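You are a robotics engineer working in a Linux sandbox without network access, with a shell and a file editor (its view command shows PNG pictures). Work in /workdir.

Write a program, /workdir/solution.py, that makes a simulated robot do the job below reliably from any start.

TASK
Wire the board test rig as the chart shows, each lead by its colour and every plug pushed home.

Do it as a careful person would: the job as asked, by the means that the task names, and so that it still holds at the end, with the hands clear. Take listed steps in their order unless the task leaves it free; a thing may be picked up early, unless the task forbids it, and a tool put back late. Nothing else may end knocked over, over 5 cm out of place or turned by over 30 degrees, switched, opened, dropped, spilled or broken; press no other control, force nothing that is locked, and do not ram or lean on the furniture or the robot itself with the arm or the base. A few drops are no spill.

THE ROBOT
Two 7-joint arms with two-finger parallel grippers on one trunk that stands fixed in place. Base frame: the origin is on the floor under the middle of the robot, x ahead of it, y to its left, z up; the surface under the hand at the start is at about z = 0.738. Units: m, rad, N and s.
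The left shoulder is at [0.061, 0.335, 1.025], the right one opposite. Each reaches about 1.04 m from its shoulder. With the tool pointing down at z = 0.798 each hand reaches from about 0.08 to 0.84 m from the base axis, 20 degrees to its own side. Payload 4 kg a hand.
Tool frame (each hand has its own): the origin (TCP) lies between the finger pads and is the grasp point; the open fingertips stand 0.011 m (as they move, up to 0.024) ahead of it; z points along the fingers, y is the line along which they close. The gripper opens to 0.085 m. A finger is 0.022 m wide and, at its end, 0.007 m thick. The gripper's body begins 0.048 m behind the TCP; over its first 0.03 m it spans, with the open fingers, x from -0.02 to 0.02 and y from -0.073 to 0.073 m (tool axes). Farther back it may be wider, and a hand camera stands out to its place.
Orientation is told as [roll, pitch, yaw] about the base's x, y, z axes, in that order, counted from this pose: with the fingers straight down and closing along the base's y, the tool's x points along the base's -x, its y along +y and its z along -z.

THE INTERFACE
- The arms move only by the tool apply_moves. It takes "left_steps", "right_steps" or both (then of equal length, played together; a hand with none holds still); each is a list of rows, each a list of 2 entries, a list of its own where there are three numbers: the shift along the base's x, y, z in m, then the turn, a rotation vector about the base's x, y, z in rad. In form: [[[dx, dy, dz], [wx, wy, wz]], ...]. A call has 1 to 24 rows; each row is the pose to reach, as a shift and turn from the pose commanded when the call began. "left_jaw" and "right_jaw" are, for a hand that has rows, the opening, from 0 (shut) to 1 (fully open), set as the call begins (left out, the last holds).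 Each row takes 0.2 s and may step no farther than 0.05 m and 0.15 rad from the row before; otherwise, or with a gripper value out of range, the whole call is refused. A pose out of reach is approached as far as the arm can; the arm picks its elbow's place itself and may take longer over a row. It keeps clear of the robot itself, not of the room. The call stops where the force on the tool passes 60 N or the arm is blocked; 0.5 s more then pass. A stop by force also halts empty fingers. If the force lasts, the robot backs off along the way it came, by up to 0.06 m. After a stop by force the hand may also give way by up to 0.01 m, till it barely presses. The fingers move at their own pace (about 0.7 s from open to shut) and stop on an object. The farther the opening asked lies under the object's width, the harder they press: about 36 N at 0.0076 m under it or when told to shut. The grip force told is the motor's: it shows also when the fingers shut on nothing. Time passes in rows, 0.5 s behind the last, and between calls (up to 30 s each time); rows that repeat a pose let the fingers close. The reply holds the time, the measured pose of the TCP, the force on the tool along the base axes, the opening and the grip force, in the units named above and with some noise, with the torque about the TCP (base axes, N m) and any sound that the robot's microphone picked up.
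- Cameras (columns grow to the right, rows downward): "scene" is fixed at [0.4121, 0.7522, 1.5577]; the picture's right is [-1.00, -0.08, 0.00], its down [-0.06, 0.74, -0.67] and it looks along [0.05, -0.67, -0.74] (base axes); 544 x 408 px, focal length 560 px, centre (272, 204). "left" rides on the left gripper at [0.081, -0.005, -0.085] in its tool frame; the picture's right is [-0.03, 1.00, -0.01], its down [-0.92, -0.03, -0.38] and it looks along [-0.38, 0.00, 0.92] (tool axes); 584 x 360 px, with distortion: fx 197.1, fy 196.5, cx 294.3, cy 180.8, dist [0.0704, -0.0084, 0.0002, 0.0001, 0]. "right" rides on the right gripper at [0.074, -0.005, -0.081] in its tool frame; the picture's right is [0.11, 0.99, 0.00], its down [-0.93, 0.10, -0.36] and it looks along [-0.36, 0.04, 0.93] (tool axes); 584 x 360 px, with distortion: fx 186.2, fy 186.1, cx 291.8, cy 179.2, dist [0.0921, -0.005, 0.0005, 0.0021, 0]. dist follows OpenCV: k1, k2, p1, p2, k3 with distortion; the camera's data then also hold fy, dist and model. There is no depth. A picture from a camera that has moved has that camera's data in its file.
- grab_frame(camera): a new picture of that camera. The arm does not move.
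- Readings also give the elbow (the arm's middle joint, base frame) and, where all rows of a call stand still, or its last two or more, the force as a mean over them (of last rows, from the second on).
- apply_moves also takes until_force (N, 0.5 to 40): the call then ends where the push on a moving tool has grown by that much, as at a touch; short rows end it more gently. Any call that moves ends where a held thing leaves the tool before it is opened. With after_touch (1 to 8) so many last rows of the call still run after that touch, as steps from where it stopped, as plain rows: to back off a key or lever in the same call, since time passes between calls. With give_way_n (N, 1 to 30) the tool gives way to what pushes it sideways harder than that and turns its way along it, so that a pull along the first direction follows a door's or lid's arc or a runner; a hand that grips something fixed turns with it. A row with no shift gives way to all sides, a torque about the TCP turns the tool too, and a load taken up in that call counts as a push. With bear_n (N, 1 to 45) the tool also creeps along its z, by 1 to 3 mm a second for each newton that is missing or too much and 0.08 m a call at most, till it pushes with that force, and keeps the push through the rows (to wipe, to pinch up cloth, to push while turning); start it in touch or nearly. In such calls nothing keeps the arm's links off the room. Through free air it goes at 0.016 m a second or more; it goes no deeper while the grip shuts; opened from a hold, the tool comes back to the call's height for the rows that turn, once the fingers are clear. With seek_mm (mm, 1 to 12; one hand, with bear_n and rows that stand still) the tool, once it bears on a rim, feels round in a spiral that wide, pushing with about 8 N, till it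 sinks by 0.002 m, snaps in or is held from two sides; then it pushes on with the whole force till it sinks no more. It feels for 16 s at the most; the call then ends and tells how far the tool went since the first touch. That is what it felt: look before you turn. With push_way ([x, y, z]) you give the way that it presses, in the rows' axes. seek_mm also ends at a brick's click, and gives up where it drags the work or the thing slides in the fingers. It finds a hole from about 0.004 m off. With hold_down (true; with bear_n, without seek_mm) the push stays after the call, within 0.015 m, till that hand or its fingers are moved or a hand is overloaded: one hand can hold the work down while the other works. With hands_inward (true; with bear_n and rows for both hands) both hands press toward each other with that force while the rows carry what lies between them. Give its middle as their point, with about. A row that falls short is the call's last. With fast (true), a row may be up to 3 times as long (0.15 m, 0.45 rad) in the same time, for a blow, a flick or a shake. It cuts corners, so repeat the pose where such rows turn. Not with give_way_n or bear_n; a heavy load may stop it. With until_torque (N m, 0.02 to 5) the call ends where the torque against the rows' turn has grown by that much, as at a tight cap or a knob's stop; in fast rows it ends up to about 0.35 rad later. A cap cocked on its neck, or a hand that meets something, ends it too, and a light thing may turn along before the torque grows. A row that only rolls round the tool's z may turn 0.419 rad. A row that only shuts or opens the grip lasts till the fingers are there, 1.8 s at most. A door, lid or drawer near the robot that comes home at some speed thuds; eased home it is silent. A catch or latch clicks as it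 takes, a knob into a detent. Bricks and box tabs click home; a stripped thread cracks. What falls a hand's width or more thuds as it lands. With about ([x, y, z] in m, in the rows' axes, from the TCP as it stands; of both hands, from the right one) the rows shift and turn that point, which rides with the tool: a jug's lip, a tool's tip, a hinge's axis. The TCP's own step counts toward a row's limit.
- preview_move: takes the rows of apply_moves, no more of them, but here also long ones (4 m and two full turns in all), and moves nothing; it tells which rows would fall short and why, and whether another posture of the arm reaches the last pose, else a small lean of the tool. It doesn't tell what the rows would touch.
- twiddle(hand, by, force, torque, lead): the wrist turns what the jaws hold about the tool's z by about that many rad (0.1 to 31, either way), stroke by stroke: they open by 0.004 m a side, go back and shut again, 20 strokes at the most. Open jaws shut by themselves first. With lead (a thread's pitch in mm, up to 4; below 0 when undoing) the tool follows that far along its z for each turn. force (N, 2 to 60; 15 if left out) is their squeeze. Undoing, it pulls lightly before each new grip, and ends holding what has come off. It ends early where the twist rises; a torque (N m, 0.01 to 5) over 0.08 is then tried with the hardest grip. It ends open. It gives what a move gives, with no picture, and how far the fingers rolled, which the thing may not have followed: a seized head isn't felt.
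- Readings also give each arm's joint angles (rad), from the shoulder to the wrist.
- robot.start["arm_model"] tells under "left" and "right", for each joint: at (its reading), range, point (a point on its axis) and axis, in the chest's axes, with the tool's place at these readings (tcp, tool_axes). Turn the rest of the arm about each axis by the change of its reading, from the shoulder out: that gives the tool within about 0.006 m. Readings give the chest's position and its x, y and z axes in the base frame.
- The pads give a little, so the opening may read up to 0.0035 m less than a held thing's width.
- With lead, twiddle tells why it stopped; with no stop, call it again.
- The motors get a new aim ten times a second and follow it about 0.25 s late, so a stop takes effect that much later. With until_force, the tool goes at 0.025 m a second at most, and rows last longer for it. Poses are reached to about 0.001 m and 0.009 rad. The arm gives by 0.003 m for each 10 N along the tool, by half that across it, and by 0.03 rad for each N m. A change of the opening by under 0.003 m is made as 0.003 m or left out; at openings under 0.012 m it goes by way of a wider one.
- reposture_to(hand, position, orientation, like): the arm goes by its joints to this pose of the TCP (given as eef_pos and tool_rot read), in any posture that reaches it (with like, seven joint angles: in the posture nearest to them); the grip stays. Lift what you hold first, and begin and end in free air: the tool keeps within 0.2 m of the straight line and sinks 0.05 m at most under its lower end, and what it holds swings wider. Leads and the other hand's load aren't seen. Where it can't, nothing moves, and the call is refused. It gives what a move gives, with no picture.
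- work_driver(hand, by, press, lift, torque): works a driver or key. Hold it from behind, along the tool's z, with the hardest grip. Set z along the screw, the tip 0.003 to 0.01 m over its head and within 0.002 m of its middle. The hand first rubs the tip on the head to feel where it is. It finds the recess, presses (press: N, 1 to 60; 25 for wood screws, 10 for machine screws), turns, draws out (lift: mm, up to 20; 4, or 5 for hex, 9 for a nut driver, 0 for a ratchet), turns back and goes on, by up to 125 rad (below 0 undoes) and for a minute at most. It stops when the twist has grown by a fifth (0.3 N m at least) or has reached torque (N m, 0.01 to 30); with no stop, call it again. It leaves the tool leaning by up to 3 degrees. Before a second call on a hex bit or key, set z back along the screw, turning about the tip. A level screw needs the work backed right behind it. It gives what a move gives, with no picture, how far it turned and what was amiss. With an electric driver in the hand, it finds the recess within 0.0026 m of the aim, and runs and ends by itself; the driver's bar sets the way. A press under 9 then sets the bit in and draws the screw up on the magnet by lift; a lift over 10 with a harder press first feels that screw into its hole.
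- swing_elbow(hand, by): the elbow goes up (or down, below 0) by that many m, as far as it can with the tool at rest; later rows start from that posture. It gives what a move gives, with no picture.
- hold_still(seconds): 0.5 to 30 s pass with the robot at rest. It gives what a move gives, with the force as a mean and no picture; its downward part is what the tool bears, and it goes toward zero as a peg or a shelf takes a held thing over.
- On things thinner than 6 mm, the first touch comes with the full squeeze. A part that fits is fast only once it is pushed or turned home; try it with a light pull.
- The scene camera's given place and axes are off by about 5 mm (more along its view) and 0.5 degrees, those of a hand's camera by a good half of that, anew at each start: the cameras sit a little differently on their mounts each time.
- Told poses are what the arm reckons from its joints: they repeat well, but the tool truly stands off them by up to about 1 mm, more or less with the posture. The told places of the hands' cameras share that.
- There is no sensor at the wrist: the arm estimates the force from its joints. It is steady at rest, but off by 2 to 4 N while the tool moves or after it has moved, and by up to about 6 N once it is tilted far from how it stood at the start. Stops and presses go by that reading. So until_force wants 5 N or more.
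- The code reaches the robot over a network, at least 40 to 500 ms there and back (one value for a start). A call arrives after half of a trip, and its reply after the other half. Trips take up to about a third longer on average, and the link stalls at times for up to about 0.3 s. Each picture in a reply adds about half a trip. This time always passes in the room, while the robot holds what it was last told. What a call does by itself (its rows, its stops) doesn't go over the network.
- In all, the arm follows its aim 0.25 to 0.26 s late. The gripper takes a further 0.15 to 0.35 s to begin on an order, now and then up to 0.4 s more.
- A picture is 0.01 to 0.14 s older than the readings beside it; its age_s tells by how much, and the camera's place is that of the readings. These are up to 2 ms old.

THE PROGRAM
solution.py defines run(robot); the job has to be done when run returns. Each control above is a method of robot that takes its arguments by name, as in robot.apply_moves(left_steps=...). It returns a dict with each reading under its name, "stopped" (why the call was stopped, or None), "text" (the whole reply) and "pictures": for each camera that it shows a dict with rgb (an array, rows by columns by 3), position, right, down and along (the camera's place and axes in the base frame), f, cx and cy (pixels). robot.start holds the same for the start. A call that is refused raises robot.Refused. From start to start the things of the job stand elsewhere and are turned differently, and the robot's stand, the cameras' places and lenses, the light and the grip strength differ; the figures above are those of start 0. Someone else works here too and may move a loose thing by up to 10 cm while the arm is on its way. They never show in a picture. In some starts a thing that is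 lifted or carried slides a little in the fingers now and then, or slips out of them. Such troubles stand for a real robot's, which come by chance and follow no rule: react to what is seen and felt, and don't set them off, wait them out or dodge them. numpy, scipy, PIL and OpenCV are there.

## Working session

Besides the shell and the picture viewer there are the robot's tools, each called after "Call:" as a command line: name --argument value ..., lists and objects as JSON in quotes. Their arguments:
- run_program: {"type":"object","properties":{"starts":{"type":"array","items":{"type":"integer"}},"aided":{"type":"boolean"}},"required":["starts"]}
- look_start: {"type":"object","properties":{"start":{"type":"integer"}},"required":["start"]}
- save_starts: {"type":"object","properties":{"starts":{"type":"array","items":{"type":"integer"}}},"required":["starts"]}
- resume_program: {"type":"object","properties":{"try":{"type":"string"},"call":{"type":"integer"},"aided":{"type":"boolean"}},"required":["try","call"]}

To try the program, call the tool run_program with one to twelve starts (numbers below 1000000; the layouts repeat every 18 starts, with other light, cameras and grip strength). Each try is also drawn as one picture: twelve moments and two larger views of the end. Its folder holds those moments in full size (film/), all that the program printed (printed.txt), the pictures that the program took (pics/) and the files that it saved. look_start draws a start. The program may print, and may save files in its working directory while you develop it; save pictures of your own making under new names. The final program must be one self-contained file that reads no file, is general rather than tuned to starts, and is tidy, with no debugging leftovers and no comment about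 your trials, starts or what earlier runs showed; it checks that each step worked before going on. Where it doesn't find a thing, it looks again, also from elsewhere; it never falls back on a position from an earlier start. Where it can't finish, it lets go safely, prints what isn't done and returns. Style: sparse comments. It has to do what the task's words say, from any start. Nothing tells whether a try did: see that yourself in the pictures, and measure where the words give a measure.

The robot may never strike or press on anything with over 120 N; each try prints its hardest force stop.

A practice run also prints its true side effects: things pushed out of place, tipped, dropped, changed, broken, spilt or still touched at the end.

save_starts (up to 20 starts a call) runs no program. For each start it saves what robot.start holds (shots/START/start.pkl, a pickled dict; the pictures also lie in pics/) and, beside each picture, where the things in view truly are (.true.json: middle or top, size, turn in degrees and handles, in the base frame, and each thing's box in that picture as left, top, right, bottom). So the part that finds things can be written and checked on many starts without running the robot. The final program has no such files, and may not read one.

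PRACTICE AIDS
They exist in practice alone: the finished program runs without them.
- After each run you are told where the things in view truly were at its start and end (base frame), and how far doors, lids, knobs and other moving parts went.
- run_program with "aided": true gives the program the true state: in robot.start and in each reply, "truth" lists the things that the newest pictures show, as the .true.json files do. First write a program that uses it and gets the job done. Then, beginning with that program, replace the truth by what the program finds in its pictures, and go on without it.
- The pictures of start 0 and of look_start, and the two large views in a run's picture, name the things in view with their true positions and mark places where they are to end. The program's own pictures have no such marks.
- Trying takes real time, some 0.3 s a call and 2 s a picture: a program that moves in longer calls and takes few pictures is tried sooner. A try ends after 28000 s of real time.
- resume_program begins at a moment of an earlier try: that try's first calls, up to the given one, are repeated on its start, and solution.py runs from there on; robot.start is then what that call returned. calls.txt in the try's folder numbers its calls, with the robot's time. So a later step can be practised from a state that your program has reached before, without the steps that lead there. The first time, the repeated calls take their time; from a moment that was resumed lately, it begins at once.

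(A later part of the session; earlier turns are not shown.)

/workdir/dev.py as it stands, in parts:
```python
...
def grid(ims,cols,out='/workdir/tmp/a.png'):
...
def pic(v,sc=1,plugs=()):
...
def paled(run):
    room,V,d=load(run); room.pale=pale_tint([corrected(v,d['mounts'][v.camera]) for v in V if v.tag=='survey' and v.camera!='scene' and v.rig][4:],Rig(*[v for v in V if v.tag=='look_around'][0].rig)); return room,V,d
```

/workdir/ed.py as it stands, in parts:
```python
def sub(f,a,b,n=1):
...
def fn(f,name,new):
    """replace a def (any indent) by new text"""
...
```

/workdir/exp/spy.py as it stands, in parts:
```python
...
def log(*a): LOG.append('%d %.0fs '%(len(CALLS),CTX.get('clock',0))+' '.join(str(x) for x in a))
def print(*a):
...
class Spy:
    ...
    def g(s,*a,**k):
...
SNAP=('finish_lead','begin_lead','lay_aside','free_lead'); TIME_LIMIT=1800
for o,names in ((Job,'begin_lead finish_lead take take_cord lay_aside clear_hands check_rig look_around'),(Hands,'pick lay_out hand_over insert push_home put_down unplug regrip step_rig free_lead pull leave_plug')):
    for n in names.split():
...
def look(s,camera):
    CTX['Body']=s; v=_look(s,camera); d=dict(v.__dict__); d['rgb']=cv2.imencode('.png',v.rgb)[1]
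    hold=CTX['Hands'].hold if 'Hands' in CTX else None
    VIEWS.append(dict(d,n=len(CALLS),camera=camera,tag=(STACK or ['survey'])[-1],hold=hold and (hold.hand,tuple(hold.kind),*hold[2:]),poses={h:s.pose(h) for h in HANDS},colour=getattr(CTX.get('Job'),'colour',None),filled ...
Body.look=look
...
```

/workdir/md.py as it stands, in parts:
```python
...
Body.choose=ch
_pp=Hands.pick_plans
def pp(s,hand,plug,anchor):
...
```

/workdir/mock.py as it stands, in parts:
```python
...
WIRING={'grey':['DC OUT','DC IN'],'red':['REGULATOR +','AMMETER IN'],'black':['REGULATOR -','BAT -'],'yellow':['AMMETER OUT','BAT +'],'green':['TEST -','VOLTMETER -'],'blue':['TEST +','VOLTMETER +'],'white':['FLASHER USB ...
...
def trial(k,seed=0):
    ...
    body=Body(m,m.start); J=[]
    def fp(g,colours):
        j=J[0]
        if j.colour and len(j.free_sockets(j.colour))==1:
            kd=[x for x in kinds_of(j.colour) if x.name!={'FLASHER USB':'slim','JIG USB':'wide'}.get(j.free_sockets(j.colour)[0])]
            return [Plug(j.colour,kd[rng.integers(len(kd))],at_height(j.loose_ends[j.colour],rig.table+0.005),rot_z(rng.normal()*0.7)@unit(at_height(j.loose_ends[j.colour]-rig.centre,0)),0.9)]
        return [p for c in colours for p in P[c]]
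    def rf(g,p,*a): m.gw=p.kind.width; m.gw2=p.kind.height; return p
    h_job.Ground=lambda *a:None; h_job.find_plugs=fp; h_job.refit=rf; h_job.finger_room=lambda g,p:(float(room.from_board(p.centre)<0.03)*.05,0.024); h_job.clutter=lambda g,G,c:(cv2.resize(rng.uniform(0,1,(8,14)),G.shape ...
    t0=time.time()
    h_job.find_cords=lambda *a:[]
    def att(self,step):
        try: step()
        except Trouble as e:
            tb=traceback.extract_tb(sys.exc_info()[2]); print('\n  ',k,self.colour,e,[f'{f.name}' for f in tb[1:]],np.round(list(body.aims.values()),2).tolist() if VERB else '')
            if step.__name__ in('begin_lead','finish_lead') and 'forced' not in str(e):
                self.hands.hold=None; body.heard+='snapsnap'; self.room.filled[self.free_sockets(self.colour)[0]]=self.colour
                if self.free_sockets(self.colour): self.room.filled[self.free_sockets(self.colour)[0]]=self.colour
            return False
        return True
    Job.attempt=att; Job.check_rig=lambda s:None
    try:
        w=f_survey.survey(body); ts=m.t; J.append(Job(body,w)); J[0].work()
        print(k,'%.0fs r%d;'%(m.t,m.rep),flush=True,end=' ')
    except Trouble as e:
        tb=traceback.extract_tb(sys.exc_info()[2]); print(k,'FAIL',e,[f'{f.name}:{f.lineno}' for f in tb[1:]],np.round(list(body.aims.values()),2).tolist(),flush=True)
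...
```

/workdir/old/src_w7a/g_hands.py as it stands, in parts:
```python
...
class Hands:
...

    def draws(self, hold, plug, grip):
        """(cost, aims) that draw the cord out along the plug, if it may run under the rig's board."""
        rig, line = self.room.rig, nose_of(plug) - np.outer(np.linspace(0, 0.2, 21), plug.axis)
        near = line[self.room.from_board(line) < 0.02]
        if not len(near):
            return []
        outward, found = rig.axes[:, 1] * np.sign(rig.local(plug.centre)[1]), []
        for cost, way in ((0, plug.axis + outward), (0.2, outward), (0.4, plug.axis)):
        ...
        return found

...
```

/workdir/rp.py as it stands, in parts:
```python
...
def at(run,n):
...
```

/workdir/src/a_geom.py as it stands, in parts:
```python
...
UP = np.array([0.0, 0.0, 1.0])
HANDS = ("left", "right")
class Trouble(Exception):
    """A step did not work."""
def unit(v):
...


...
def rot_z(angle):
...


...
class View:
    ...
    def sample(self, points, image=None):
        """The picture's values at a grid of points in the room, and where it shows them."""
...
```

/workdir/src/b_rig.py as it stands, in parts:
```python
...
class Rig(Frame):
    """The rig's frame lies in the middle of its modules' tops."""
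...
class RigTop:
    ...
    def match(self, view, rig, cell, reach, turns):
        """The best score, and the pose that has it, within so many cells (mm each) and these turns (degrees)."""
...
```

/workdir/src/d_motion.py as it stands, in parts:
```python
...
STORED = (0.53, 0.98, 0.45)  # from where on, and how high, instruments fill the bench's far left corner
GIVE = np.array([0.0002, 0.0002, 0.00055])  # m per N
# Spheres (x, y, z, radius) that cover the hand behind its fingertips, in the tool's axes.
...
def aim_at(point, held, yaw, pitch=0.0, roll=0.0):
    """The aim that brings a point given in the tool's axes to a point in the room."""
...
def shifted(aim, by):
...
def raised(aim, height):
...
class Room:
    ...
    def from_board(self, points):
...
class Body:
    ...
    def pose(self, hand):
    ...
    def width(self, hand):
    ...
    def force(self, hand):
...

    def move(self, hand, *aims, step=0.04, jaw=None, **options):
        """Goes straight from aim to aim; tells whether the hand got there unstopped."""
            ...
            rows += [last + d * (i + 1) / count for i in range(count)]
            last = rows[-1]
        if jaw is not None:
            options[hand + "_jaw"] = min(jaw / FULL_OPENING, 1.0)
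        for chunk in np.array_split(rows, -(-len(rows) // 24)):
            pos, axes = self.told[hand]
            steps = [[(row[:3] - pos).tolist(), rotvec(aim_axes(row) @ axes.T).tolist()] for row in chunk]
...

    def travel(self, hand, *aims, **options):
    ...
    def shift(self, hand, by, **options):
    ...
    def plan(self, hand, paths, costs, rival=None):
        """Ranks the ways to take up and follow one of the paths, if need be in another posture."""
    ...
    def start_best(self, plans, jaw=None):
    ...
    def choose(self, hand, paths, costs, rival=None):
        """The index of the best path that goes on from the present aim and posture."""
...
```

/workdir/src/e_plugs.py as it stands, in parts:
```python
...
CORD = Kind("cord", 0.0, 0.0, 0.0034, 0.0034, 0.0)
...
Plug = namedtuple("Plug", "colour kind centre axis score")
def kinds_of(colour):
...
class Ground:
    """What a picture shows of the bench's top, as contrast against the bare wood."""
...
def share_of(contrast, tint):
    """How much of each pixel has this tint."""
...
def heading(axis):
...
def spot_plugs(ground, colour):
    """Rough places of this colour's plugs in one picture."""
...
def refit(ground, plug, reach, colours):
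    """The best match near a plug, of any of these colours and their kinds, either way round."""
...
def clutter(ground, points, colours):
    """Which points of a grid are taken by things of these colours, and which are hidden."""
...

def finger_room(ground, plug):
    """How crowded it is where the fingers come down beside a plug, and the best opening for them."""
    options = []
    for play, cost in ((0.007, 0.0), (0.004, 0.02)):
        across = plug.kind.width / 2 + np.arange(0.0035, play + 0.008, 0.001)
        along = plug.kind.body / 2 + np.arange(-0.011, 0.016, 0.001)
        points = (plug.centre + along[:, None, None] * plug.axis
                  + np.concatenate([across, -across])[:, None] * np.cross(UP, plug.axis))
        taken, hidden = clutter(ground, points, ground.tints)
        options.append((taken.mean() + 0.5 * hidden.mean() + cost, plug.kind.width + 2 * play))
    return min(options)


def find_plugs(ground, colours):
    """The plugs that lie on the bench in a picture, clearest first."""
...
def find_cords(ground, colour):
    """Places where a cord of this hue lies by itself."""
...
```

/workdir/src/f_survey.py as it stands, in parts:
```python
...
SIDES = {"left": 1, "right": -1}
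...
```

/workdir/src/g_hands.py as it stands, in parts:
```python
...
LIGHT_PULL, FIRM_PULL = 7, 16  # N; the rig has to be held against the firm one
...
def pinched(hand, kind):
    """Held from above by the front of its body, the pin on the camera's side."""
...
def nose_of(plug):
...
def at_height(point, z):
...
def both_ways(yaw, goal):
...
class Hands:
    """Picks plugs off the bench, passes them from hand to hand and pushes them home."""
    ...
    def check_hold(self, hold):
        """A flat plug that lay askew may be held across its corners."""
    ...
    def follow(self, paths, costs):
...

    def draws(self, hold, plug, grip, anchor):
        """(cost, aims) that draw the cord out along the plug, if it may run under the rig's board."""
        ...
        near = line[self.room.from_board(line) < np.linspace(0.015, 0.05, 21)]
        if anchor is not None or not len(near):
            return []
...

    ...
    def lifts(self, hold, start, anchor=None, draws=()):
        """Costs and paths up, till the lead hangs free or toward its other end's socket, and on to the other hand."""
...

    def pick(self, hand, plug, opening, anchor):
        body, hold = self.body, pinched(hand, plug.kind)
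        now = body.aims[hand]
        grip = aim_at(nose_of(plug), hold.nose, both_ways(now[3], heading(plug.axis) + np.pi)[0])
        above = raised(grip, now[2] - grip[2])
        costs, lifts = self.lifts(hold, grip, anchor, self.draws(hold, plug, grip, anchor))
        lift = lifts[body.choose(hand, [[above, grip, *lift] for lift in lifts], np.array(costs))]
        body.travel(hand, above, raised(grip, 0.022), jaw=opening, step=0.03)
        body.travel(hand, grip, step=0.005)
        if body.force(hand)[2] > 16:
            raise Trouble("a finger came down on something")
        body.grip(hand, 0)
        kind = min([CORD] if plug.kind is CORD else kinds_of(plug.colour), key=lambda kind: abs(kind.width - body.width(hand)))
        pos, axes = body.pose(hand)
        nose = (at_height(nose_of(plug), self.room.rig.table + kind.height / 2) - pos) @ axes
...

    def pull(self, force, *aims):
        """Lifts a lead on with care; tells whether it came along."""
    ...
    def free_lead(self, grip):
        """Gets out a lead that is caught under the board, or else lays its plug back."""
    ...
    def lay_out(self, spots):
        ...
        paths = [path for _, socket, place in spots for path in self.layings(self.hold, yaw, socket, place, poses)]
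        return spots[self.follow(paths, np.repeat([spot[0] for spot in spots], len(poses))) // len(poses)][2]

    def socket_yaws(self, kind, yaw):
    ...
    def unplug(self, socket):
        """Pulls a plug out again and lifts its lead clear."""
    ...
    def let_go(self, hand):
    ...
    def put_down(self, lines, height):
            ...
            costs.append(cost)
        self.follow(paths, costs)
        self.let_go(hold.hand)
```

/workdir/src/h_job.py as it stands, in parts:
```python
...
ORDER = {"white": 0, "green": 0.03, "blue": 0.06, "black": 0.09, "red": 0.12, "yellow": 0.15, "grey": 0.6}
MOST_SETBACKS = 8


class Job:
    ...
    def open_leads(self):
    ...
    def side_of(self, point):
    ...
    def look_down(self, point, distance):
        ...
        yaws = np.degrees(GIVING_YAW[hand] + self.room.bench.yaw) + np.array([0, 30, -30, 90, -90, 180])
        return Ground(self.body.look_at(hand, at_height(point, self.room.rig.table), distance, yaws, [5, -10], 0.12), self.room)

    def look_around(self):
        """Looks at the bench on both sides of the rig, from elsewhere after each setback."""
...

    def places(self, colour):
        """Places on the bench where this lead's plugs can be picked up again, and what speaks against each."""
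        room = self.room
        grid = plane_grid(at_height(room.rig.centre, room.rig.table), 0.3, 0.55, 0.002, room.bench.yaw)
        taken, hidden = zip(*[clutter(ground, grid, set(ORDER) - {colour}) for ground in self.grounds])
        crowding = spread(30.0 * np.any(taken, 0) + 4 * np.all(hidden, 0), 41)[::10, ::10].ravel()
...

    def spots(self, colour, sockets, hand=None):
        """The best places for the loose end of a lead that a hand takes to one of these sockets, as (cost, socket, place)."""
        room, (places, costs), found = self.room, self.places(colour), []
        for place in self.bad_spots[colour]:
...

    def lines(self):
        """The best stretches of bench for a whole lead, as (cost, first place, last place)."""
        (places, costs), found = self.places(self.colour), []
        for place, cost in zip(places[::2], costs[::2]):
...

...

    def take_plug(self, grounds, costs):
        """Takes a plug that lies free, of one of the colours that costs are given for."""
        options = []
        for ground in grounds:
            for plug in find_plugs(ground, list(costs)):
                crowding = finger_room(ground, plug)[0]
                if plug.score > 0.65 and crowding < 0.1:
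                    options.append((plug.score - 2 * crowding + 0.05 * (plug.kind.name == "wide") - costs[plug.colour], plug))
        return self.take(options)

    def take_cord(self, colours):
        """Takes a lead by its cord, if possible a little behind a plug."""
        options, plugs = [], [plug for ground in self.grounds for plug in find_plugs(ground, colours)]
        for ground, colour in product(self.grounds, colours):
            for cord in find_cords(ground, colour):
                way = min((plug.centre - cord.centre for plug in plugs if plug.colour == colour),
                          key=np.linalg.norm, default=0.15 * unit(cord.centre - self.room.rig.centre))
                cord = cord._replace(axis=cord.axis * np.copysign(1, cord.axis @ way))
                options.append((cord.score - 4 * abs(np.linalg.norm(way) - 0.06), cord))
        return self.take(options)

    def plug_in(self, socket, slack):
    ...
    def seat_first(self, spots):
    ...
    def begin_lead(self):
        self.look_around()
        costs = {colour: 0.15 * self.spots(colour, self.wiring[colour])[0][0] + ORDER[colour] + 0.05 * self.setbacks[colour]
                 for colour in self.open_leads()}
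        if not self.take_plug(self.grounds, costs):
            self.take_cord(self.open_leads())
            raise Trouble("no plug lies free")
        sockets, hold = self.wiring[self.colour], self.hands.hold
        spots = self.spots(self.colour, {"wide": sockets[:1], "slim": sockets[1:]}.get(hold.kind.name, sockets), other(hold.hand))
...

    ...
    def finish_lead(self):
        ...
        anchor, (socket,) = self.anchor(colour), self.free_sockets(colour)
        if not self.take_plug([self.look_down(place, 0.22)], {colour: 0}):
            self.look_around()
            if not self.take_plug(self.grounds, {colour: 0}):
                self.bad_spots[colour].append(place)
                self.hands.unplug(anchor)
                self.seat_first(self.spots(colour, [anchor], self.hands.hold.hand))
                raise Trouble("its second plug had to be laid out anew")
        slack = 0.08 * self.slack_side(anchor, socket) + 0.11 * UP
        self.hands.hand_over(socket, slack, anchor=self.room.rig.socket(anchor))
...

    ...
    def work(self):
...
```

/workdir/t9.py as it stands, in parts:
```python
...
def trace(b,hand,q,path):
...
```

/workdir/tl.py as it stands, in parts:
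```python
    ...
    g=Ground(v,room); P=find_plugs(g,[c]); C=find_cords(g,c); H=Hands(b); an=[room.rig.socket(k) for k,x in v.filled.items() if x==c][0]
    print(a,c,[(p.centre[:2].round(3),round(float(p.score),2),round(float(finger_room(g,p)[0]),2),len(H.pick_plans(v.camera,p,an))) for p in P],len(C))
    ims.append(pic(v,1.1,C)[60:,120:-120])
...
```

```bash
cd /workdir && cat ed.py && cat > tmp/e.py <<'E'
from ed import *
fn('e','finger_room','''def finger_room(ground, plug):
    """How crowded it is where the fingers come down beside a plug, and the best opening for them."""
    options = []
    for play, cost in ((0.007, 0.0), (0.004, 0.02)):
        across = plug.kind.width / 2 + np.arange(0.0035, play + 0.008, 0.001)
        along = plug.kind.body / 2 + np.arange(-0.011, 0.016, 0.001)
        points = (plug.centre + along[:, None, None] * plug.axis
                  + np.concatenate([across, -across])[:, None] * np.cross(UP, plug.axis))
        taken, hidden = clutter(ground, points, ground.tints)
        taken |= np.linalg.norm(ground.sample(points)[0], axis=-1) > 0.3
        options.append((taken.mean() + 0.25 * hidden.mean() + cost, plug.kind.width + 2 * play))
    return min(options)
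''')
sub('d','def move(self, hand, *aims, step=0.04, jaw=None, **options):','def move(self, hand, *aims, step=0.04, jaw=None, swinging=False, **options):')
sub('d','''            last = rows[-1]
''','''            last = rows[-1]
        if swinging:
            rows = [self.aims[hand]] * (SWING_ROWS - 1) + rows + [last] * (SWING_ROWS - 1)
            rows = [np.mean(rows[i:i + SWING_ROWS], 0) for i in range(len(rows) - SWING_ROWS + 1)]
''')
sub('d','''GIVE = np''','''SWING_ROWS = 6  # a hanging lead stays calm if the hand takes one full swing to start and to stop
GIVE = np''')

fn('g','follow','')
sub('g','''        return spots[self.follow(paths, np.repeat([spot[0] for spot in spots], len(poses))) // len(poses)][2]
''','''        best = self.body.choose(self.hold.hand, paths, np.repeat([spot[0] for spot in spots], len(poses)))
        self.body.travel(self.hold.hand, paths[best][0], step=0.03, swinging=True)
        self.body.travel(self.hold.hand, *paths[best][1:])
        return spots[best // len(poses)][2]
''')
sub('g','''        self.follow(paths, costs)
''','''        self.body.travel(hold.hand, *paths[self.body.choose(hold.hand, paths, np.array(costs))])
''')
fn('g','pick_plans','''    def ways_up(self, anchor, hold, plug, grip):
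        return self.lifts(hold, grip, anchor, self.draws(hold, plug, grip) if anchor is None else [])

    def ways_aside(self, shifts, hold, cord, grip):
        return zip(*[(cost, [raised(grip, 0.035), shifted(grip, by + 0.035 * UP), shifted(grip, by + 0.003 * UP)]) for cost, by in shifts])

    def close_view(self, hand, plug, ways):
        """Looks straight down on a plug, if the hand can take it and go on by one of the ways."""
        body, hold = self.body, pinched(hand, plug.kind)
        grip = aim_at(nose_of(plug), hold.nose, heading(plug.axis) + np.pi)
        view = aim_at(nose_of(plug) + 0.14 * UP, body.eyes[hand], grip[3])
        if self.room.from_board(view[:3]) < 0.06:
            view[2] = self.room.rig.top + 0.07
        costs, paths = ways(hold, plug, grip)
        plans = body.plan(hand, [[view, raised(grip, view[2] - grip[2]), grip, *path] for path in paths], costs)
        if not plans:
            return None
        body.start_best(plans, jaw=0.025)
        return Ground(body.look(hand), self.room)

    def pinch(self, hand, plug, opening, ways):
        """Takes a plug or a cord that lies on the bench; tells the aim of the grip and the best way on."""
        body, hold, now = self.body, pinched(hand, plug.kind), self.body.aims[hand]
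        grip = aim_at(nose_of(plug), hold.nose, both_ways(now[3], heading(plug.axis) + np.pi)[0])
        above = raised(grip, now[2] - grip[2])
        costs, paths = ways(hold, plug, grip)
        path = paths[body.choose(hand, [[above, grip, *path] for path in paths], np.array(costs))]
        body.travel(hand, above, raised(grip, 0.022), jaw=opening, step=0.03)
        body.travel(hand, grip, step=0.005)
        if body.force(hand)[2] > 16:
            raise Trouble("a finger came down on something")
        body.grip(hand, 0)
        kind = min([CORD] if plug.kind is CORD else kinds_of(plug.colour), key=lambda kind: abs(kind.width - body.width(hand)))
        pos, axes = body.pose(hand)
        nose = (at_height(nose_of(plug), self.room.rig.table + kind.height / 2) - pos) @ axes
        hold = hold._replace(kind=kind, nose=nose * [1, 0, 1])
        self.check_hold(hold)
        self.hold = hold
        return grip, path
''')
fn('g','pick','''    def pick(self, hand, plug, opening, anchor):
        grip, lift = self.pinch(hand, plug, opening, partial(self.ways_up, anchor))
        if anchor is not None:
            self.body.travel(hand, *lift[:4], step=0.03)
        elif not self.pull(LIGHT_PULL, *lift[:4]):
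            self.free_lead(grip)

    def drag(self, hand, cord, shifts):
        """Moves a cord by the best of these (cost, shift) pairs; tells the shift."""
        grip, path = self.pinch(hand, cord, 0.014, partial(self.ways_aside, shifts))
        self.body.travel(hand, *path, step=0.015)
        self.let_go(hand)
        return (path[-1] - grip)[:3]
''')
sub('g','def draws(self, hold, plug, grip, anchor):','def draws(self, hold, plug, grip):')
sub('g','if anchor is not None or not len(near):','if not len(near):')

sub('h','MOST_SETBACKS = 8','''MOST_SETBACKS = 8
VANTAGES = ((0.03, 0.34), (0.0, 0.46), (0.13, 0.26), (-0.08, 0.26))  # places beside the rig, in the bench's axes''')
fn('h','look_around','''    def look_around(self, turn):
        """Looks at the bench on both sides of the rig, from elsewhere at each turn."""
        x, y = VANTAGES[turn]
        grounds = [self.look_down(self.room.rig.centre + self.room.bench.axes @ [x, SIDES[side] * y, 0], 0.32)
                   for side in sorted(HANDS, key=lambda hand: self.body.aims[hand][2])]
        self.grounds = self.grounds[:2 * turn] + grounds
        return grounds
''')
sub('h','''    def places(self, colour):
        """Places on the bench where this lead's plugs can be picked up again, and what speaks against each."""''','''    def places(self, grounds, colour=None):
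        """Places on the bench where a plug can be picked up again, and what speaks against each; this colour is no hindrance."""''')
sub('h','set(ORDER) - {colour}) for ground in self.grounds])','set(ORDER) - {colour}) for ground in grounds])')
sub('h','self.room, self.places(colour), []','self.room, self.places(self.grounds, colour), []')
sub('h','self.places(self.colour), []','self.places(self.grounds, self.colour), []')
fn('h','take','''    def shifts(self, ground, cord, end):
        """The best (cost, shift) pairs for the end of a lead that lies badly."""
        socket = self.anchor(cord.colour)
        places, costs = self.places([ground], socket and cord.colour)
        shifts = (places - end) * [1, 1, 0]
        costs += 20 * np.abs(np.linalg.norm(shifts, axis=1) - 0.07) + 12 * np.maximum(shifts @ cord.axis, 0)
        if socket:
            costs += 60 * np.maximum(np.linalg.norm(places - self.room.rig.socket(socket), axis=1) - 0.24, 0)
        return [(costs[i], shifts[i]) for i in np.argsort(costs)[:12]]

    def move_aside(self, ground, colour):
        """Moves a lead to where there is more room, by its cord and if possible just behind a plug; tells the place."""
        plugs, options = find_plugs(ground, [colour]), []
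        guesses = [plug._replace(kind=CORD, centre=plug.centre - 0.04 * plug.axis, score=0.5) for plug in plugs]
        for cord in find_cords(ground, colour) + guesses:
            way = min((nose_of(plug) - cord.centre for plug in plugs), key=np.linalg.norm,
                      default=0.02 * unit(cord.centre - self.room.rig.centre))
            if not plugs or np.linalg.norm(way) > 0.045:
                options.append((4 * np.linalg.norm(way) - cord.score, cord._replace(axis=cord.axis * np.copysign(1, cord.axis @ way)), way))
        for _, cord, way in sorted(options, key=lambda option: option[0] + 0.2 * self.tries(option[1]))[:6]:
            hand, shifts = self.side_of(cord.centre), self.shifts(ground, cord, cord.centre + way)
            view = self.hands.close_view(hand, cord, partial(self.hands.ways_aside, shifts))
            pieces = [piece for piece in find_cords(view, colour) if np.linalg.norm(piece.centre - cord.centre) < 0.035
                      and all(np.linalg.norm(piece.centre - plug.centre) > 0.033 for plug in plugs)] if view else []
            if pieces:
                piece = min(pieces, key=lambda piece: np.linalg.norm(piece.centre - cord.centre))
                self.note(cord)
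                return cord.centre + way + self.hands.drag(hand, piece._replace(axis=piece.axis * np.sign(piece.axis @ cord.axis)), shifts)
        return None

    def note(self, plug):
        self.colour, self.loose_ends[plug.colour] = plug.colour, plug.centre
        self.tried[plug.colour].append(plug.centre)

    def tries(self, plug):
        return sum(np.linalg.norm(plug.centre - place) < 0.01 for place in self.tried[plug.colour])
''')
fn('h','inspect','')
fn('h','take_plug','''    def take_plug(self, grounds, costs):
        """Takes a plug that lies free, of one of the colours that costs are given for; each setback makes it less choosy."""
        options = []
        for ground in grounds:
            for plug in find_plugs(ground, list(costs)):
                crowding, tries, setbacks = finger_room(ground, plug)[0], self.tries(plug), self.setbacks[plug.colour]
                if crowding < 0.12 + 0.02 * setbacks and tries < 2 + setbacks // 3:
                    options.append((costs[plug.colour] + 2 * crowding + 0.2 * tries - plug.score - 0.05 * (plug.kind.name == "wide"), plug))
        for _, plug in sorted(options, key=lambda option: option[0])[:6]:
            hand, socket = self.side_of(plug.centre), self.anchor(plug.colour)
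            anchor = socket and self.room.rig.socket(socket)
            view = self.hands.close_view(hand, plug, partial(self.hands.ways_up, anchor))
            if view:
                self.note(plug)
                plug = refit(view, plug, 0.008, [plug.colour])
                crowding, opening = finger_room(view, plug)
                if plug.score > 0.6 and crowding < 0.055 + 0.02 * (self.setbacks[plug.colour] // 2):
                    self.hands.pick(hand, plug, opening, anchor)
                    return True
        return False
''')
fn('h','take_cord','''    def fetch_near(self, place, colour):
        """Takes a plug from near this place, after moving its lead aside if need be."""
        for moves_left in (2, 1, 0):
            ground = self.look_down(place + 0.03 * unit(self.room.rig.centre - place), 0.24)
            if self.take_plug([ground], {colour: 0}):
                return True
            place = self.move_aside(ground, colour) if moves_left else None
            if place is None:
                return False

    def fetch(self, colours):
        """Searches the bench for a plug of one of these colours and takes it."""
        for turn in range(len(VANTAGES)):
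            grounds = self.look_around(turn)
            costs = {colour: 0.15 * self.spots(colour, self.wiring[colour])[0][0] + ORDER[colour] + 0.05 * self.setbacks[colour]
                     for colour in colours}
            if self.take_plug(grounds, costs):
                return True
            for colour in sorted(costs, key=costs.get):
                traces = [plug for ground in grounds for plug in find_plugs(ground, [colour])]
                traces = traces or [cord for ground in grounds for cord in find_cords(ground, colour)]
                if traces and self.fetch_near(max(traces, key=lambda trace: trace.score).centre, colour):
                    return True
        return False
''')
sub('h','''        self.look_around()
        costs = {colour: 0.15 * self.spots(colour, self.wiring[colour])[0][0] + ORDER[colour] + 0.05 * self.setbacks[colour]
                 for colour in self.open_leads()}
        if not self.take_plug(self.grounds, costs):
            self.take_cord(self.open_leads())
            raise Trouble("no plug lies free")
''','''        if not self.fetch(self.open_leads()):
            raise Trouble("no plug can be taken")
''')
sub('h','''        if not self.take_plug([self.look_down(place, 0.22)], {colour: 0}):
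            self.look_around()
            if not self.take_plug(self.grounds, {colour: 0}):
                self.bad_spots[colour].append(place)
                self.hands.unplug(anchor)
                self.seat_first(self.spots(colour, [anchor], self.hands.hold.hand))
                raise Trouble("its second plug had to be laid out anew")
''','''        if not (self.fetch_near(place, colour) or self.take_plug(self.look_around(0), {colour: 0})):
            self.bad_spots[colour].append(place)
            self.hands.unplug(anchor)
            self.seat_first(self.spots(colour, [anchor], self.hands.hold.hand))
            raise Trouble("its second plug had to be laid out anew")
''')
E
PYTHONPATH=. python3 tmp/e.py; head -20 src/a_geom.py; cat md.py mm.sh b.sh exp/only.py
```

```text
def sub(f,a,b,n=1):
    f=f if '/' in f or f.endswith('.py') else __import__('glob').glob('/workdir/src/'+f+'_*.py')[0]
    t=open(f).read(); assert t.count(a)>=1 and (n==0 or t.count(a)==1),(f,a,t.count(a)); open(f,'w').write(t.replace(a,b))
def fn(f,name,new):
    """replace a def (any indent) by new text"""
    import re
    f=__import__('glob').glob('/workdir/src/'+f+'_*.py')[0]; t=open(f).read()
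    m=re.search(r'^( *)def '+name+r'\(.*\n(?:\1 +.*\n|\n)*',t,flags=re.M); assert m,name
    old=m.group(0); tail=old[len(old.rstrip('\n')):]
    open(f,'w').write(t[:m.start()]+(new.strip('\n')+tail if new else '')+t[m.end():])
from collections import defaultdict, namedtuple
from contextlib import contextmanager
from itertools import product

import cv2
import numpy as np
from scipy import ndimage
from scipy.optimize import least_squares, linear_sum_assignment, minimize
from scipy.spatial.transform import Rotation

DOWN = np.diag([-1.0, 1.0, -1.0])
UP = np.array([0.0, 0.0, 1.0])
HANDS = ("left", "right")


class Trouble(Exception):
    """A step did not work."""


def unit(v):
from rp import *
import collections,mock
_ho=Hands.hold_out
def ho(s,socket,slack,spot,a):
    t=other(s.hold.hand)
    try: r=_ho(s,socket,slack,spot,a); ok='ok'
    except Trouble: ok='FAIL'; raise
    finally:
        if spot is not None and ok!='ok': print('  ',ok,t,socket,spot.round(2),'reach %.2f'%np.linalg.norm((spot-s.body.arms[t].shoulder)[:2]))
    return r
Hands.hold_out=ho
_ch=Body.choose
def ch(s,hand,paths,costs,rival=None):
    try: return _ch(s,hand,paths,costs,rival)
    except Trouble:
        C=collections.Counter()
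        for p in paths[::max(1,len(paths)//45)][:45]:
            p=np.array([s.aims[hand],*p]); q=s.joints(hand)[None]; w=None
            for k,(a,b) in enumerate(zip(p,p[1:])):
                for aim in np.linspace(a,b,12):
                    q,ok=s.arms[hand].settle(q,aim[None,:3],aim_axes(aim[None])); w=why(s,hand,q[0]) or (None if ok[0] else 'reach')
                    if w: break
                if w: break
            C[k,w]+=1
        print('   why',dict(C),np.round(list(s.aims.values()),2).tolist()); raise
Body.choose=ch
_pp=Hands.pick_plans
def pp(s,hand,plug,anchor):
    b=s.body; keep=[]; _p=b.plan
    b.plan=lambda h,paths,costs:(keep.append(paths),_p(h,paths,costs))[1]
    r=_pp(s,hand,plug,anchor); del b.plan
    if not r:
        P=keep[0]; Q=b.arms[hand].inverse(P[0][0][:3],aim_axes(P[0][0])); C=collections.Counter(); Q=Q[np.isfinite(b.risk(hand,Q))] if len(Q) else Q
        for q in Q[::3]: C.update(whys(b,hand,P[::max(1,len(P)//7)],q))
        print('   nopick',plug.colour,plug.centre.round(2),round(np.degrees(heading(plug.axis))),whyat(b,hand,P[0][0]),C.most_common(6),b.aims[other(hand)].round(2))
    return r
Hands.pick_plans=pp
for k in sys.argv[2:]: trial(int(k),int(sys.argv[1]))
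(timeout 560 python3 md.py $1 0 1 2 3 4 5 6 7 8 > tmp/m1.txt 2>&1 & timeout 560 python3 md.py $1 9 10 11 12 13 14 15 16 17 > tmp/m2.txt 2>&1; wait); cat tmp/m1.txt tmp/m2.txt | sed 's/array//g; s/Setback with the//; s/  */ /g' | grep -v "^ *$" | awk "!s[\$0]++" | cut -c1-250 | head -24
./build.sh src/a_geom.py src/b_rig.py src/b_room.py src/c_arm.py src/d_motion.py src/e_plugs.py src/f_survey.py src/g_hands.py src/h_job.py "$@"
TIME_LIMIT=520
_ol=Job.open_leads
Job.open_leads=lambda s:[c for c in _ol(s) if c in('yellow','grey')]
```

```bash
cd /workdir && cat > tmp/e.py <<'E'
from ed import *
sub('a','from itertools import product','from functools import partial\nfrom itertools import product')
sub('h','yaws, [5, -10], 0.12)','yaws, [5, -10, 25, 45], 0.12)')
sub('h','''            if not plugs or np.linalg.norm(way) > 0.045:''','''            if np.linalg.norm(way) > 0.045 if plugs else self.setbacks[colour]:''')
sub('md.py','''_pp=Hands.pick_plans
def pp(s,hand,plug,anchor):''','''_pp=Hands.close_view
def pp(s,hand,plug,anchor):''')
sub('md.py','b.plan=lambda h,paths,costs:','b.plan=lambda h,paths,costs:')
sub('md.py','Hands.pick_plans=pp','Hands.close_view=pp')
sub('mock.py','h_job.Ground=lambda *a:None;','g_hands.Ground=h_job.Ground=lambda *a:1;')
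sub('mock.py','J.append(Job(body,w)); J[0].work()','J.append(Job(body,w)); J[0].work(); [J[0].look_around(i) for i in range(4)]')
sub('exp/spy.py',"'begin_lead finish_lead take take_cord lay_aside","'begin_lead finish_lead take_plug fetch_near move_aside lay_aside")
sub('exp/spy.py',"'pick lay_out","'pick drag close_view lay_out")
sub('exp/spy.py',"VIEWS.append(dict(d,","j=CTX.get('Job'); VIEWS.append(dict(d,place=j and j.loose_ends.get(j.colour),")
E
PYTHONPATH=. python3 tmp/e.py; cat > tm.py <<'E'
# dry run of move_aside on stored close views
from rp import *
ims=[]
for a in sys.argv[2:]:
    s,n,c=a.split(':'); n=int(n); run=sys.argv[1]+'_start'+s; b,V,d=at(run,n); room=b.room; room.pale=paled(run)[0].pale
    v=[v for v in V if v.n<=n and v.camera!='scene'][-1]; room.rig=Rig(*v.rig); g=Ground(v,room); J=Job(b,WIRING); got=[]
    b.start_best=lambda *a,**k:None; b.look=lambda h:v
    J.hands.drag=lambda h,cord,sh:(got.append((cord,sh)),sh[0][1])[1]
    t=time.time(); r=J.move_aside(g,c); P=find_plugs(g,[c])
    print(a,r,[(round(float(x),2),(y[:2]*1000).round()) for x,y in got[0][1][:2]] if got else None,[round(float(finger_room(g,p)[0]),2) for p in P],'%.1fs'%(time.time()-t))
    ims.append(pic(v,1.1,[got[0][0]._replace(colour='grip'),Plug('to',CORD,r,UP,0)] if got else [])[60:,120:-120])
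grid(ims,4)
E
python3 tm.py 037 66:155:blue 66:284:green 66:301:black 66:320:white 65:342:grey 58:66:green 68:219:red 68:305:black
```

```text
66:155:blue [ 0.4094 -0.3386  0.7445] [(3.6, array([-77., -31.])), (3.81, array([-57., -33.]))] [0.14] 3.0s
66:284:green [ 0.4244 -0.3808  0.7445] [(2.36, array([-40.,  86.])), (2.45, array([-38., 106.]))] [0.11, 0.39] 3.5s
66:301:black [ 0.4094 -0.3386  0.7445] [(2.19, array([-67., -61.])), (2.22, array([-47., -64.]))] [0.13] 3.1s
66:320:white [ 0.6103 -0.3432  0.7477] [(1.28, array([ 68., -92.])), (1.34, array([ 70., -72.]))] [0.15, 0.21] 6.2s
65:342:grey [0.6234 0.3454 0.7376] [(0.75, array([ 75., -31.])), (0.91, array([ 73., -51.]))] [0.39, 0.07] 5.6s
58:66:green [ 0.4453 -0.2814  0.7404] [(2.08, array([-52., -47.])), (2.33, array([-32., -48.]))] [0.17] 3.0s
68:219:red [0.4864 0.4496 0.7411] [(2.31, array([84., 15.])), (2.31, array([64., 11.]))] [0.36, 0.08] 3.7s
68:305:black None None [] 1.7s
```

View /workdir/tmp/a.png

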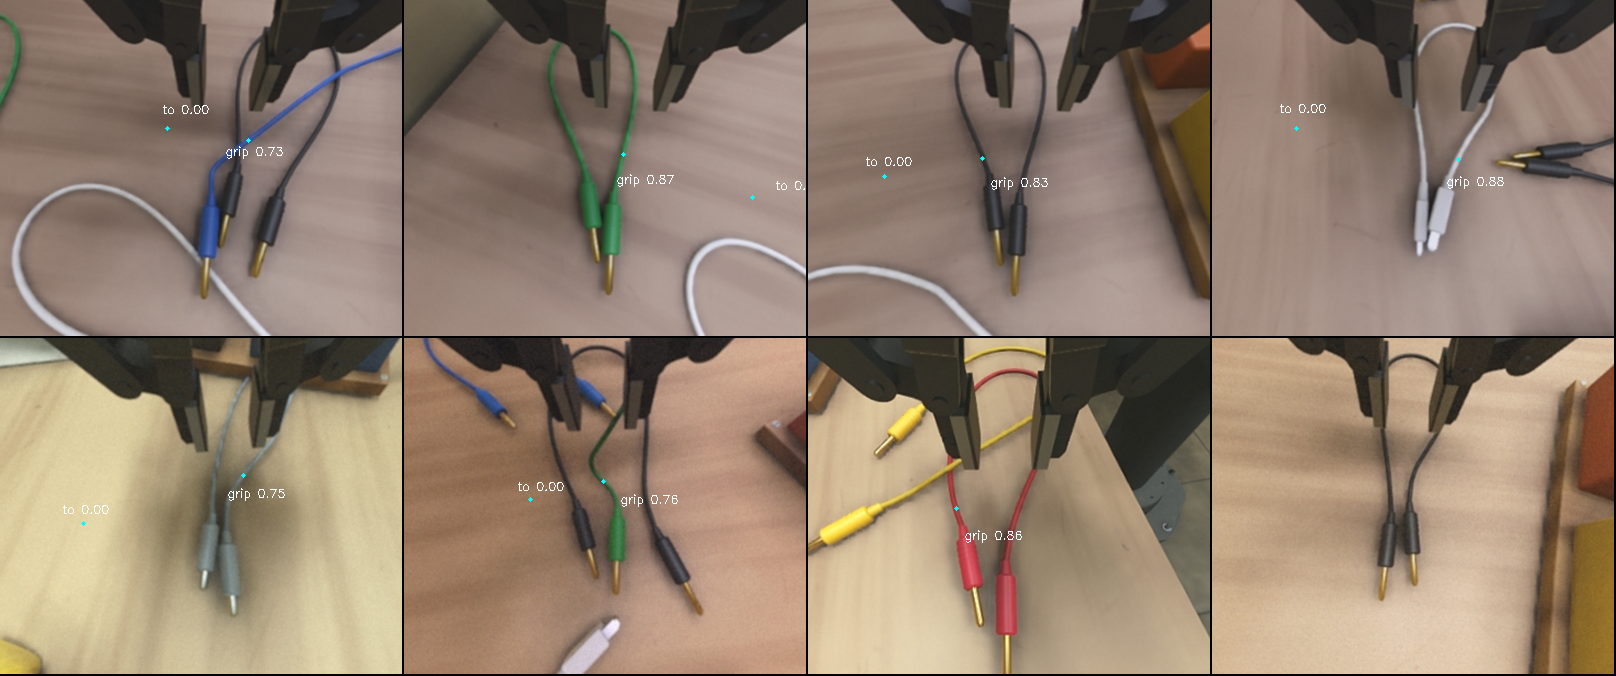

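```bash
cd /workdir && cat > tg.py <<'E'
from rp import *
import re,e_plugs
room,V,d=paled('037_start68'); v=[v for v in V if v.n<=305 and v.camera!='scene'][-1]; g=Ground(v,room)
print([(p.centre.round(3),round(float(p.score),2),round(float(refit(g,p,0.005,['black']).score),2)) for p in spot_plugs(g,'black')])
S=collections.defaultdict(list)
for f in sorted(glob.glob('runs/03[17]_start*/spy.pkl')+glob.glob('runs/02[78]_start*/spy.pkl')):
    run=f.split('/')[1]; room,V,d=paled(run); log=open(f'runs/{run}/log.txt').read().split('\n')
    for i,l in enumerate(log):
        m=re.match(r'(\d+) \d+s\s+pick (\w+) (\w+)/([a-z]+)(\d+) \[(.*?)\] hd(-?\d+) s([\d.]+)',l)
        if not m or m[4]=='cord': continue
        n=int(m[1]); v=[v for v in V if v.n<=n and v.camera==m[2]][-1]; room.rig=Rig(*v.rig); g=Ground(v,room)
        c=np.array(m[6].split(),float); ax=rot_z(D(int(m[7]))); a,b=np.mgrid[-8:9,-2:3]*0.001
        t=np.median(g.sample(c+a[...,None]*ax[:,0]+b[...,None]*ax[:,1])[0],(0,1))+1e-6; u=g.tints[m[3]]
        S[m[3]].append((float(m[8]),np.arccos(unit(t)@unit(u)),np.log(np.linalg.norm(t)/np.linalg.norm(u)),int(run.split('start')[1]),n))
for c,x in S.items():
    x=np.array(sorted(x)); print(c,len(x),'hue max %.2f depth %.2f..%.2f'%(x[:,1].max(),x[:,2].min(),x[:,2].max()),' | '.join('%.2f h%.2f d%.2f %d:%d'%tuple(r) for r in x[:4]))
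E
python3 tg.py
```

```text
[(array([0.383, 0.085, 0.741]), 0.67, -1.22), (array([0.389, 0.091, 0.741]), 0.59, -1.19)]
white 36 hue max 0.37 depth -0.22..0.30 0.73 h0.37 d0.07 47:203 | 0.79 h0.17 d0.17 68:39 | 0.79 h0.24 d0.04 47:262 | 0.79 h0.28 d-0.04 61:42
grey 53 hue max 0.40 depth -0.18..0.27 0.78 h0.22 d0.11 66:337 | 0.79 h0.40 d0.27 68:352 | 0.81 h0.25 d0.22 65:342 | 0.84 h0.11 d-0.16 71:496
blue 36 hue max 0.18 depth -0.21..0.20 0.90 h0.14 d0.17 61:256 | 0.92 h0.03 d-0.19 65:261 | 0.92 h0.14 d-0.16 52:239 | 0.92 h0.15 d0.16 61:287
yellow 49 hue max 0.33 depth -0.42..0.53 0.73 h0.07 d-0.12 53:540 | 0.81 h0.25 d-0.42 71:467 | 0.82 h0.30 d-0.34 43:239 | 0.83 h0.29 d0.02 52:111
red 34 hue max 0.30 depth -0.22..0.13 0.88 h0.06 d0.08 65:289 | 0.88 h0.14 d-0.10 47:746 | 0.90 h0.08 d-0.13 44:398 | 0.90 h0.30 d-0.02 45:662
black 29 hue max 0.58 depth -0.22..0.23 0.63 h0.53 d0.04 43:654 | 0.65 h0.58 d-0.20 52:559 | 0.73 h0.30 d-0.22 68:305 | 0.75 h0.36 d0.19 62:208
green 34 hue max 0.17 depth -0.27..0.16 0.87 h0.13 d0.07 66:696 | 0.90 h0.17 d-0.25 44:228 | 0.91 h0.07 d-0.24 44:196 | 0.91 h0.12 d0.09 66:284
```

```bash
cd /workdir && cat > tg.py <<'E'
from rp import *
ims=[]
for run,n in (('037_start68',305),('028_start43',654),('031_start52',559)):
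    run=glob.glob('runs/0*'+run[3:])[-1].split('/')[1] if n==305 else [r.split('/')[1] for r in sorted(glob.glob('runs/0[23]*'+run[3:])) if f'\n{n} ' in open(r+'/log.txt').read()][0]
    room,V,d=paled(run); v=[v for v in V if v.n<=n and v.camera!='scene'][-1]; room.rig=Rig(*v.rig); g=Ground(v,room)
    sh=share_of(g.contrast,g.tints['black']); ims+= [pic(v,0.8),cv2.resize(top(np.uint8(np.clip(128+g.contrast*128,0,255)*g.valid[...,None])),None,fx=.8,fy=.8),cv2.resize(top(np.uint8(np.dstack([sh]*3)*160)),None,fx=.8,fy=.8)]
grid(ims,3)
E
python3 tg.py; grep -n "def log_colour" -A8 src/*.py
```

```text
src/b_rig.py:52:def log_colour(rgb):
src/b_rig.py-53-    """Log brightness and two log colour differences."""
src/b_rig.py-54-    r, g, b = np.moveaxis(np.log(np.asarray(rgb, np.float32) + 12), -1, 0)
src/b_rig.py-55-    return np.stack([(r + g + b) / 3, r - g, (r + g) / 2 - b], -1)
src/b_rig.py-56-
src/b_rig.py-57-
src/b_rig.py-58-def spot_rig(view):
src/b_rig.py-59-    """Coarse pose of the rig from the colours of its modules, with a score up to 1."""
src/b_rig.py-60-    step, z = 0.005, NOMINAL_TABLE + RIG_HEIGHTTraceback (most recent call last):
  File "/workdir/tg.py", line 4, in <module>
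    run=glob.glob('runs/0*'+run[3:])[-1].split('/')[1] if n==305 else [r.split('/')[1] for r in sorted(glob.glob('runs/0[23]*'+run[3:])) if f'\n{n} ' in open(r+'/log.txt').read()][0]
                                                                                                                                                         ~~~~^^^^^^^^^^^^^^
FileNotFoundError: [Errno 2] No such file or directory: 'runs/029_start52/log.txt'
```

View /workdir/tmp/a.png

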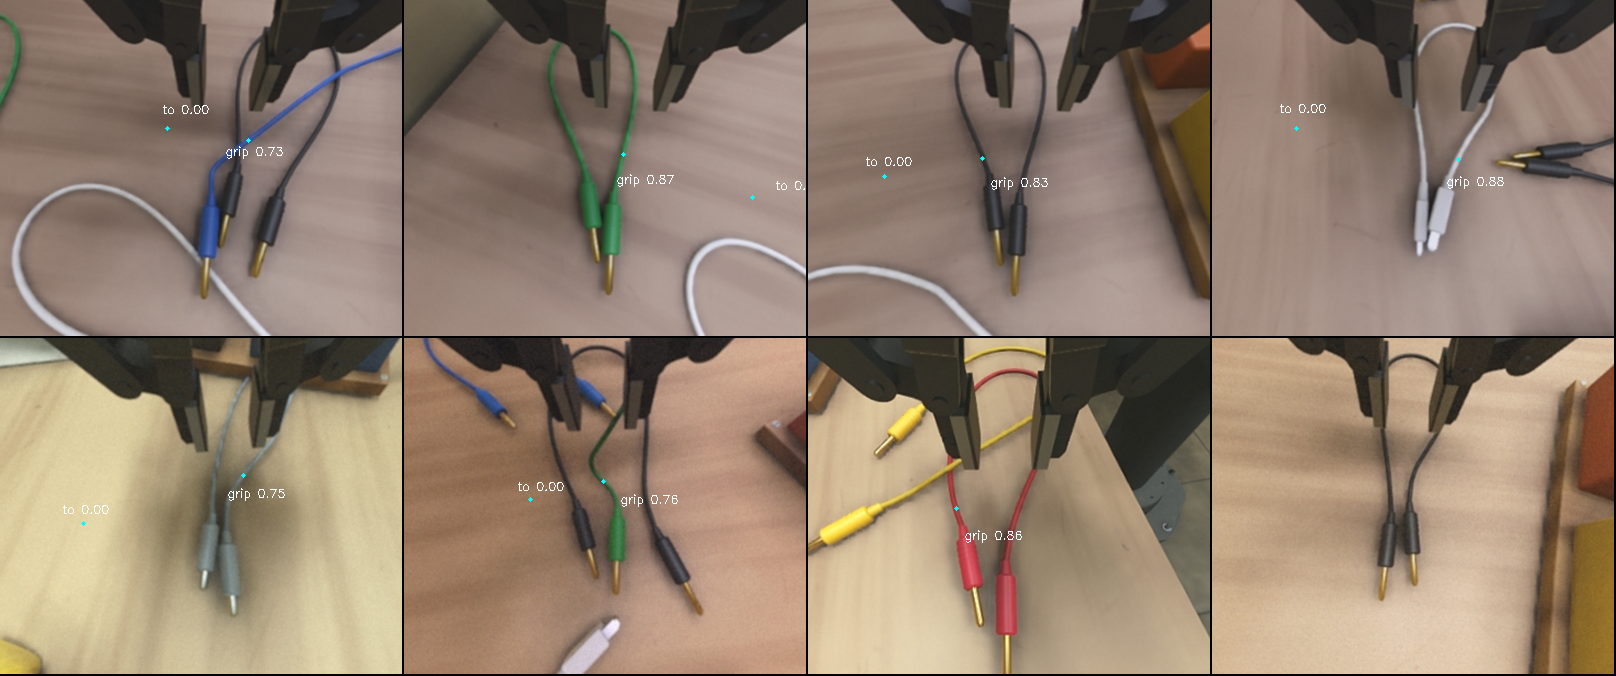

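```bash
cd /workdir && cat > tg.py <<'E'
from rp import *
ims=[]
for run,n in (('037_start68',305),('028_start43',654),('028_start52',559)):
    room,V,d=paled(run); v=[v for v in V if v.n<=n and v.camera!='scene'][-1]; room.rig=Rig(*v.rig); g=Ground(v,room)
    sh=share_of(g.contrast,g.tints['black']); ims+= [pic(v,0.7),cv2.resize(top(np.uint8(np.clip(128+g.contrast*128,0,255)*g.valid[...,None])),None,fx=.7,fy=.7),cv2.resize(top(np.uint8(np.dstack([sh]*3)*160)),None,fx=.7,fy=.7)]
    print(room.pale,[(p.centre.round(3),round(float(p.score),2),round(float(refit(g,p,0.005,['black']).score),2)) for p in spot_plugs(g,'black')])
grid(ims,3)
E
python3 tg.py
```

```text
[ 0.2483 -0.1243 -0.2094] [(array([0.383, 0.085, 0.741]), 0.67, -1.22), (array([0.389, 0.091, 0.741]), 0.59, -1.19)]Traceback (most recent call last):
  File "/workdir/tg.py", line 4, in <module>
    room,V,d=paled(run); v=[v for v in V if v.n<=n and v.camera!='scene'][-1]; room.rig=Rig(*v.rig); g=Ground(v,room)
             ~~~~~^^^^^
  File "/workdir/dev.py", line 71, in paled
    room,V,d=load(run); room.pale=pale_tint([corrected(v,d['mounts'][v.camera]) for v in V if v.tag=='survey' and v.camera!='scene' and v.rig][4:],Rig(*[v for v in V if v.tag=='look_around'][0].rig)); return room,V,d
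             ~~~~^^^^^
  File "/workdir/dev.py", line 56, in load
    f=glob.glob(f'/workdir/runs/{run}/spy.pkl')[0]; d=pickle.load(open(f,'rb')); V=[]
      ~~~~~~~~~~~~~~~~~~~~~~~~~~~~~~~~~~~~~~~~~^^^
IndexError: list index out of range
```

```bash
cd /workdir && ls -d runs/0{27,28,31}_start{43,52}; grep -l "^654 .*pick" runs/0{27,28,31}_start43/log.txt 2>/dev/null; grep -l "^559 .*pick" runs/0{27,28,31}_start52/log.txt 2>/dev/null; sed -i "s/028_start43/027_start43/; s/028_start52/027_start52/" tg.py; python3 tg.py
```

```text
runs/027_start43
runs/027_start52
runs/031_start52
runs/027_start43/log.txt
runs/027_start52/log.txt
[ 0.2483 -0.1243 -0.2094] [(array([0.383, 0.085, 0.741]), 0.67, -1.22), (array([0.389, 0.091, 0.741]), 0.59, -1.19)]
[ 0.3407 -0.1006 -0.4166] [(array([ 0.503, -0.151,  0.756]), 0.83, 0.8), (array([ 0.512, -0.187,  0.756]), 0.79, 0.65)]
[ 0.5079 -0.0661 -0.3535] [(array([ 0.505, -0.214,  0.752]), 0.76, 0.65), (array([ 0.505, -0.214,  0.752]), 0.76, 0.65)]ls: cannot access 'runs/028_start43': No such file or directory
ls: cannot access 'runs/028_start52': No such file or directory
ls: cannot access 'runs/031_start43': No such file or directory
```

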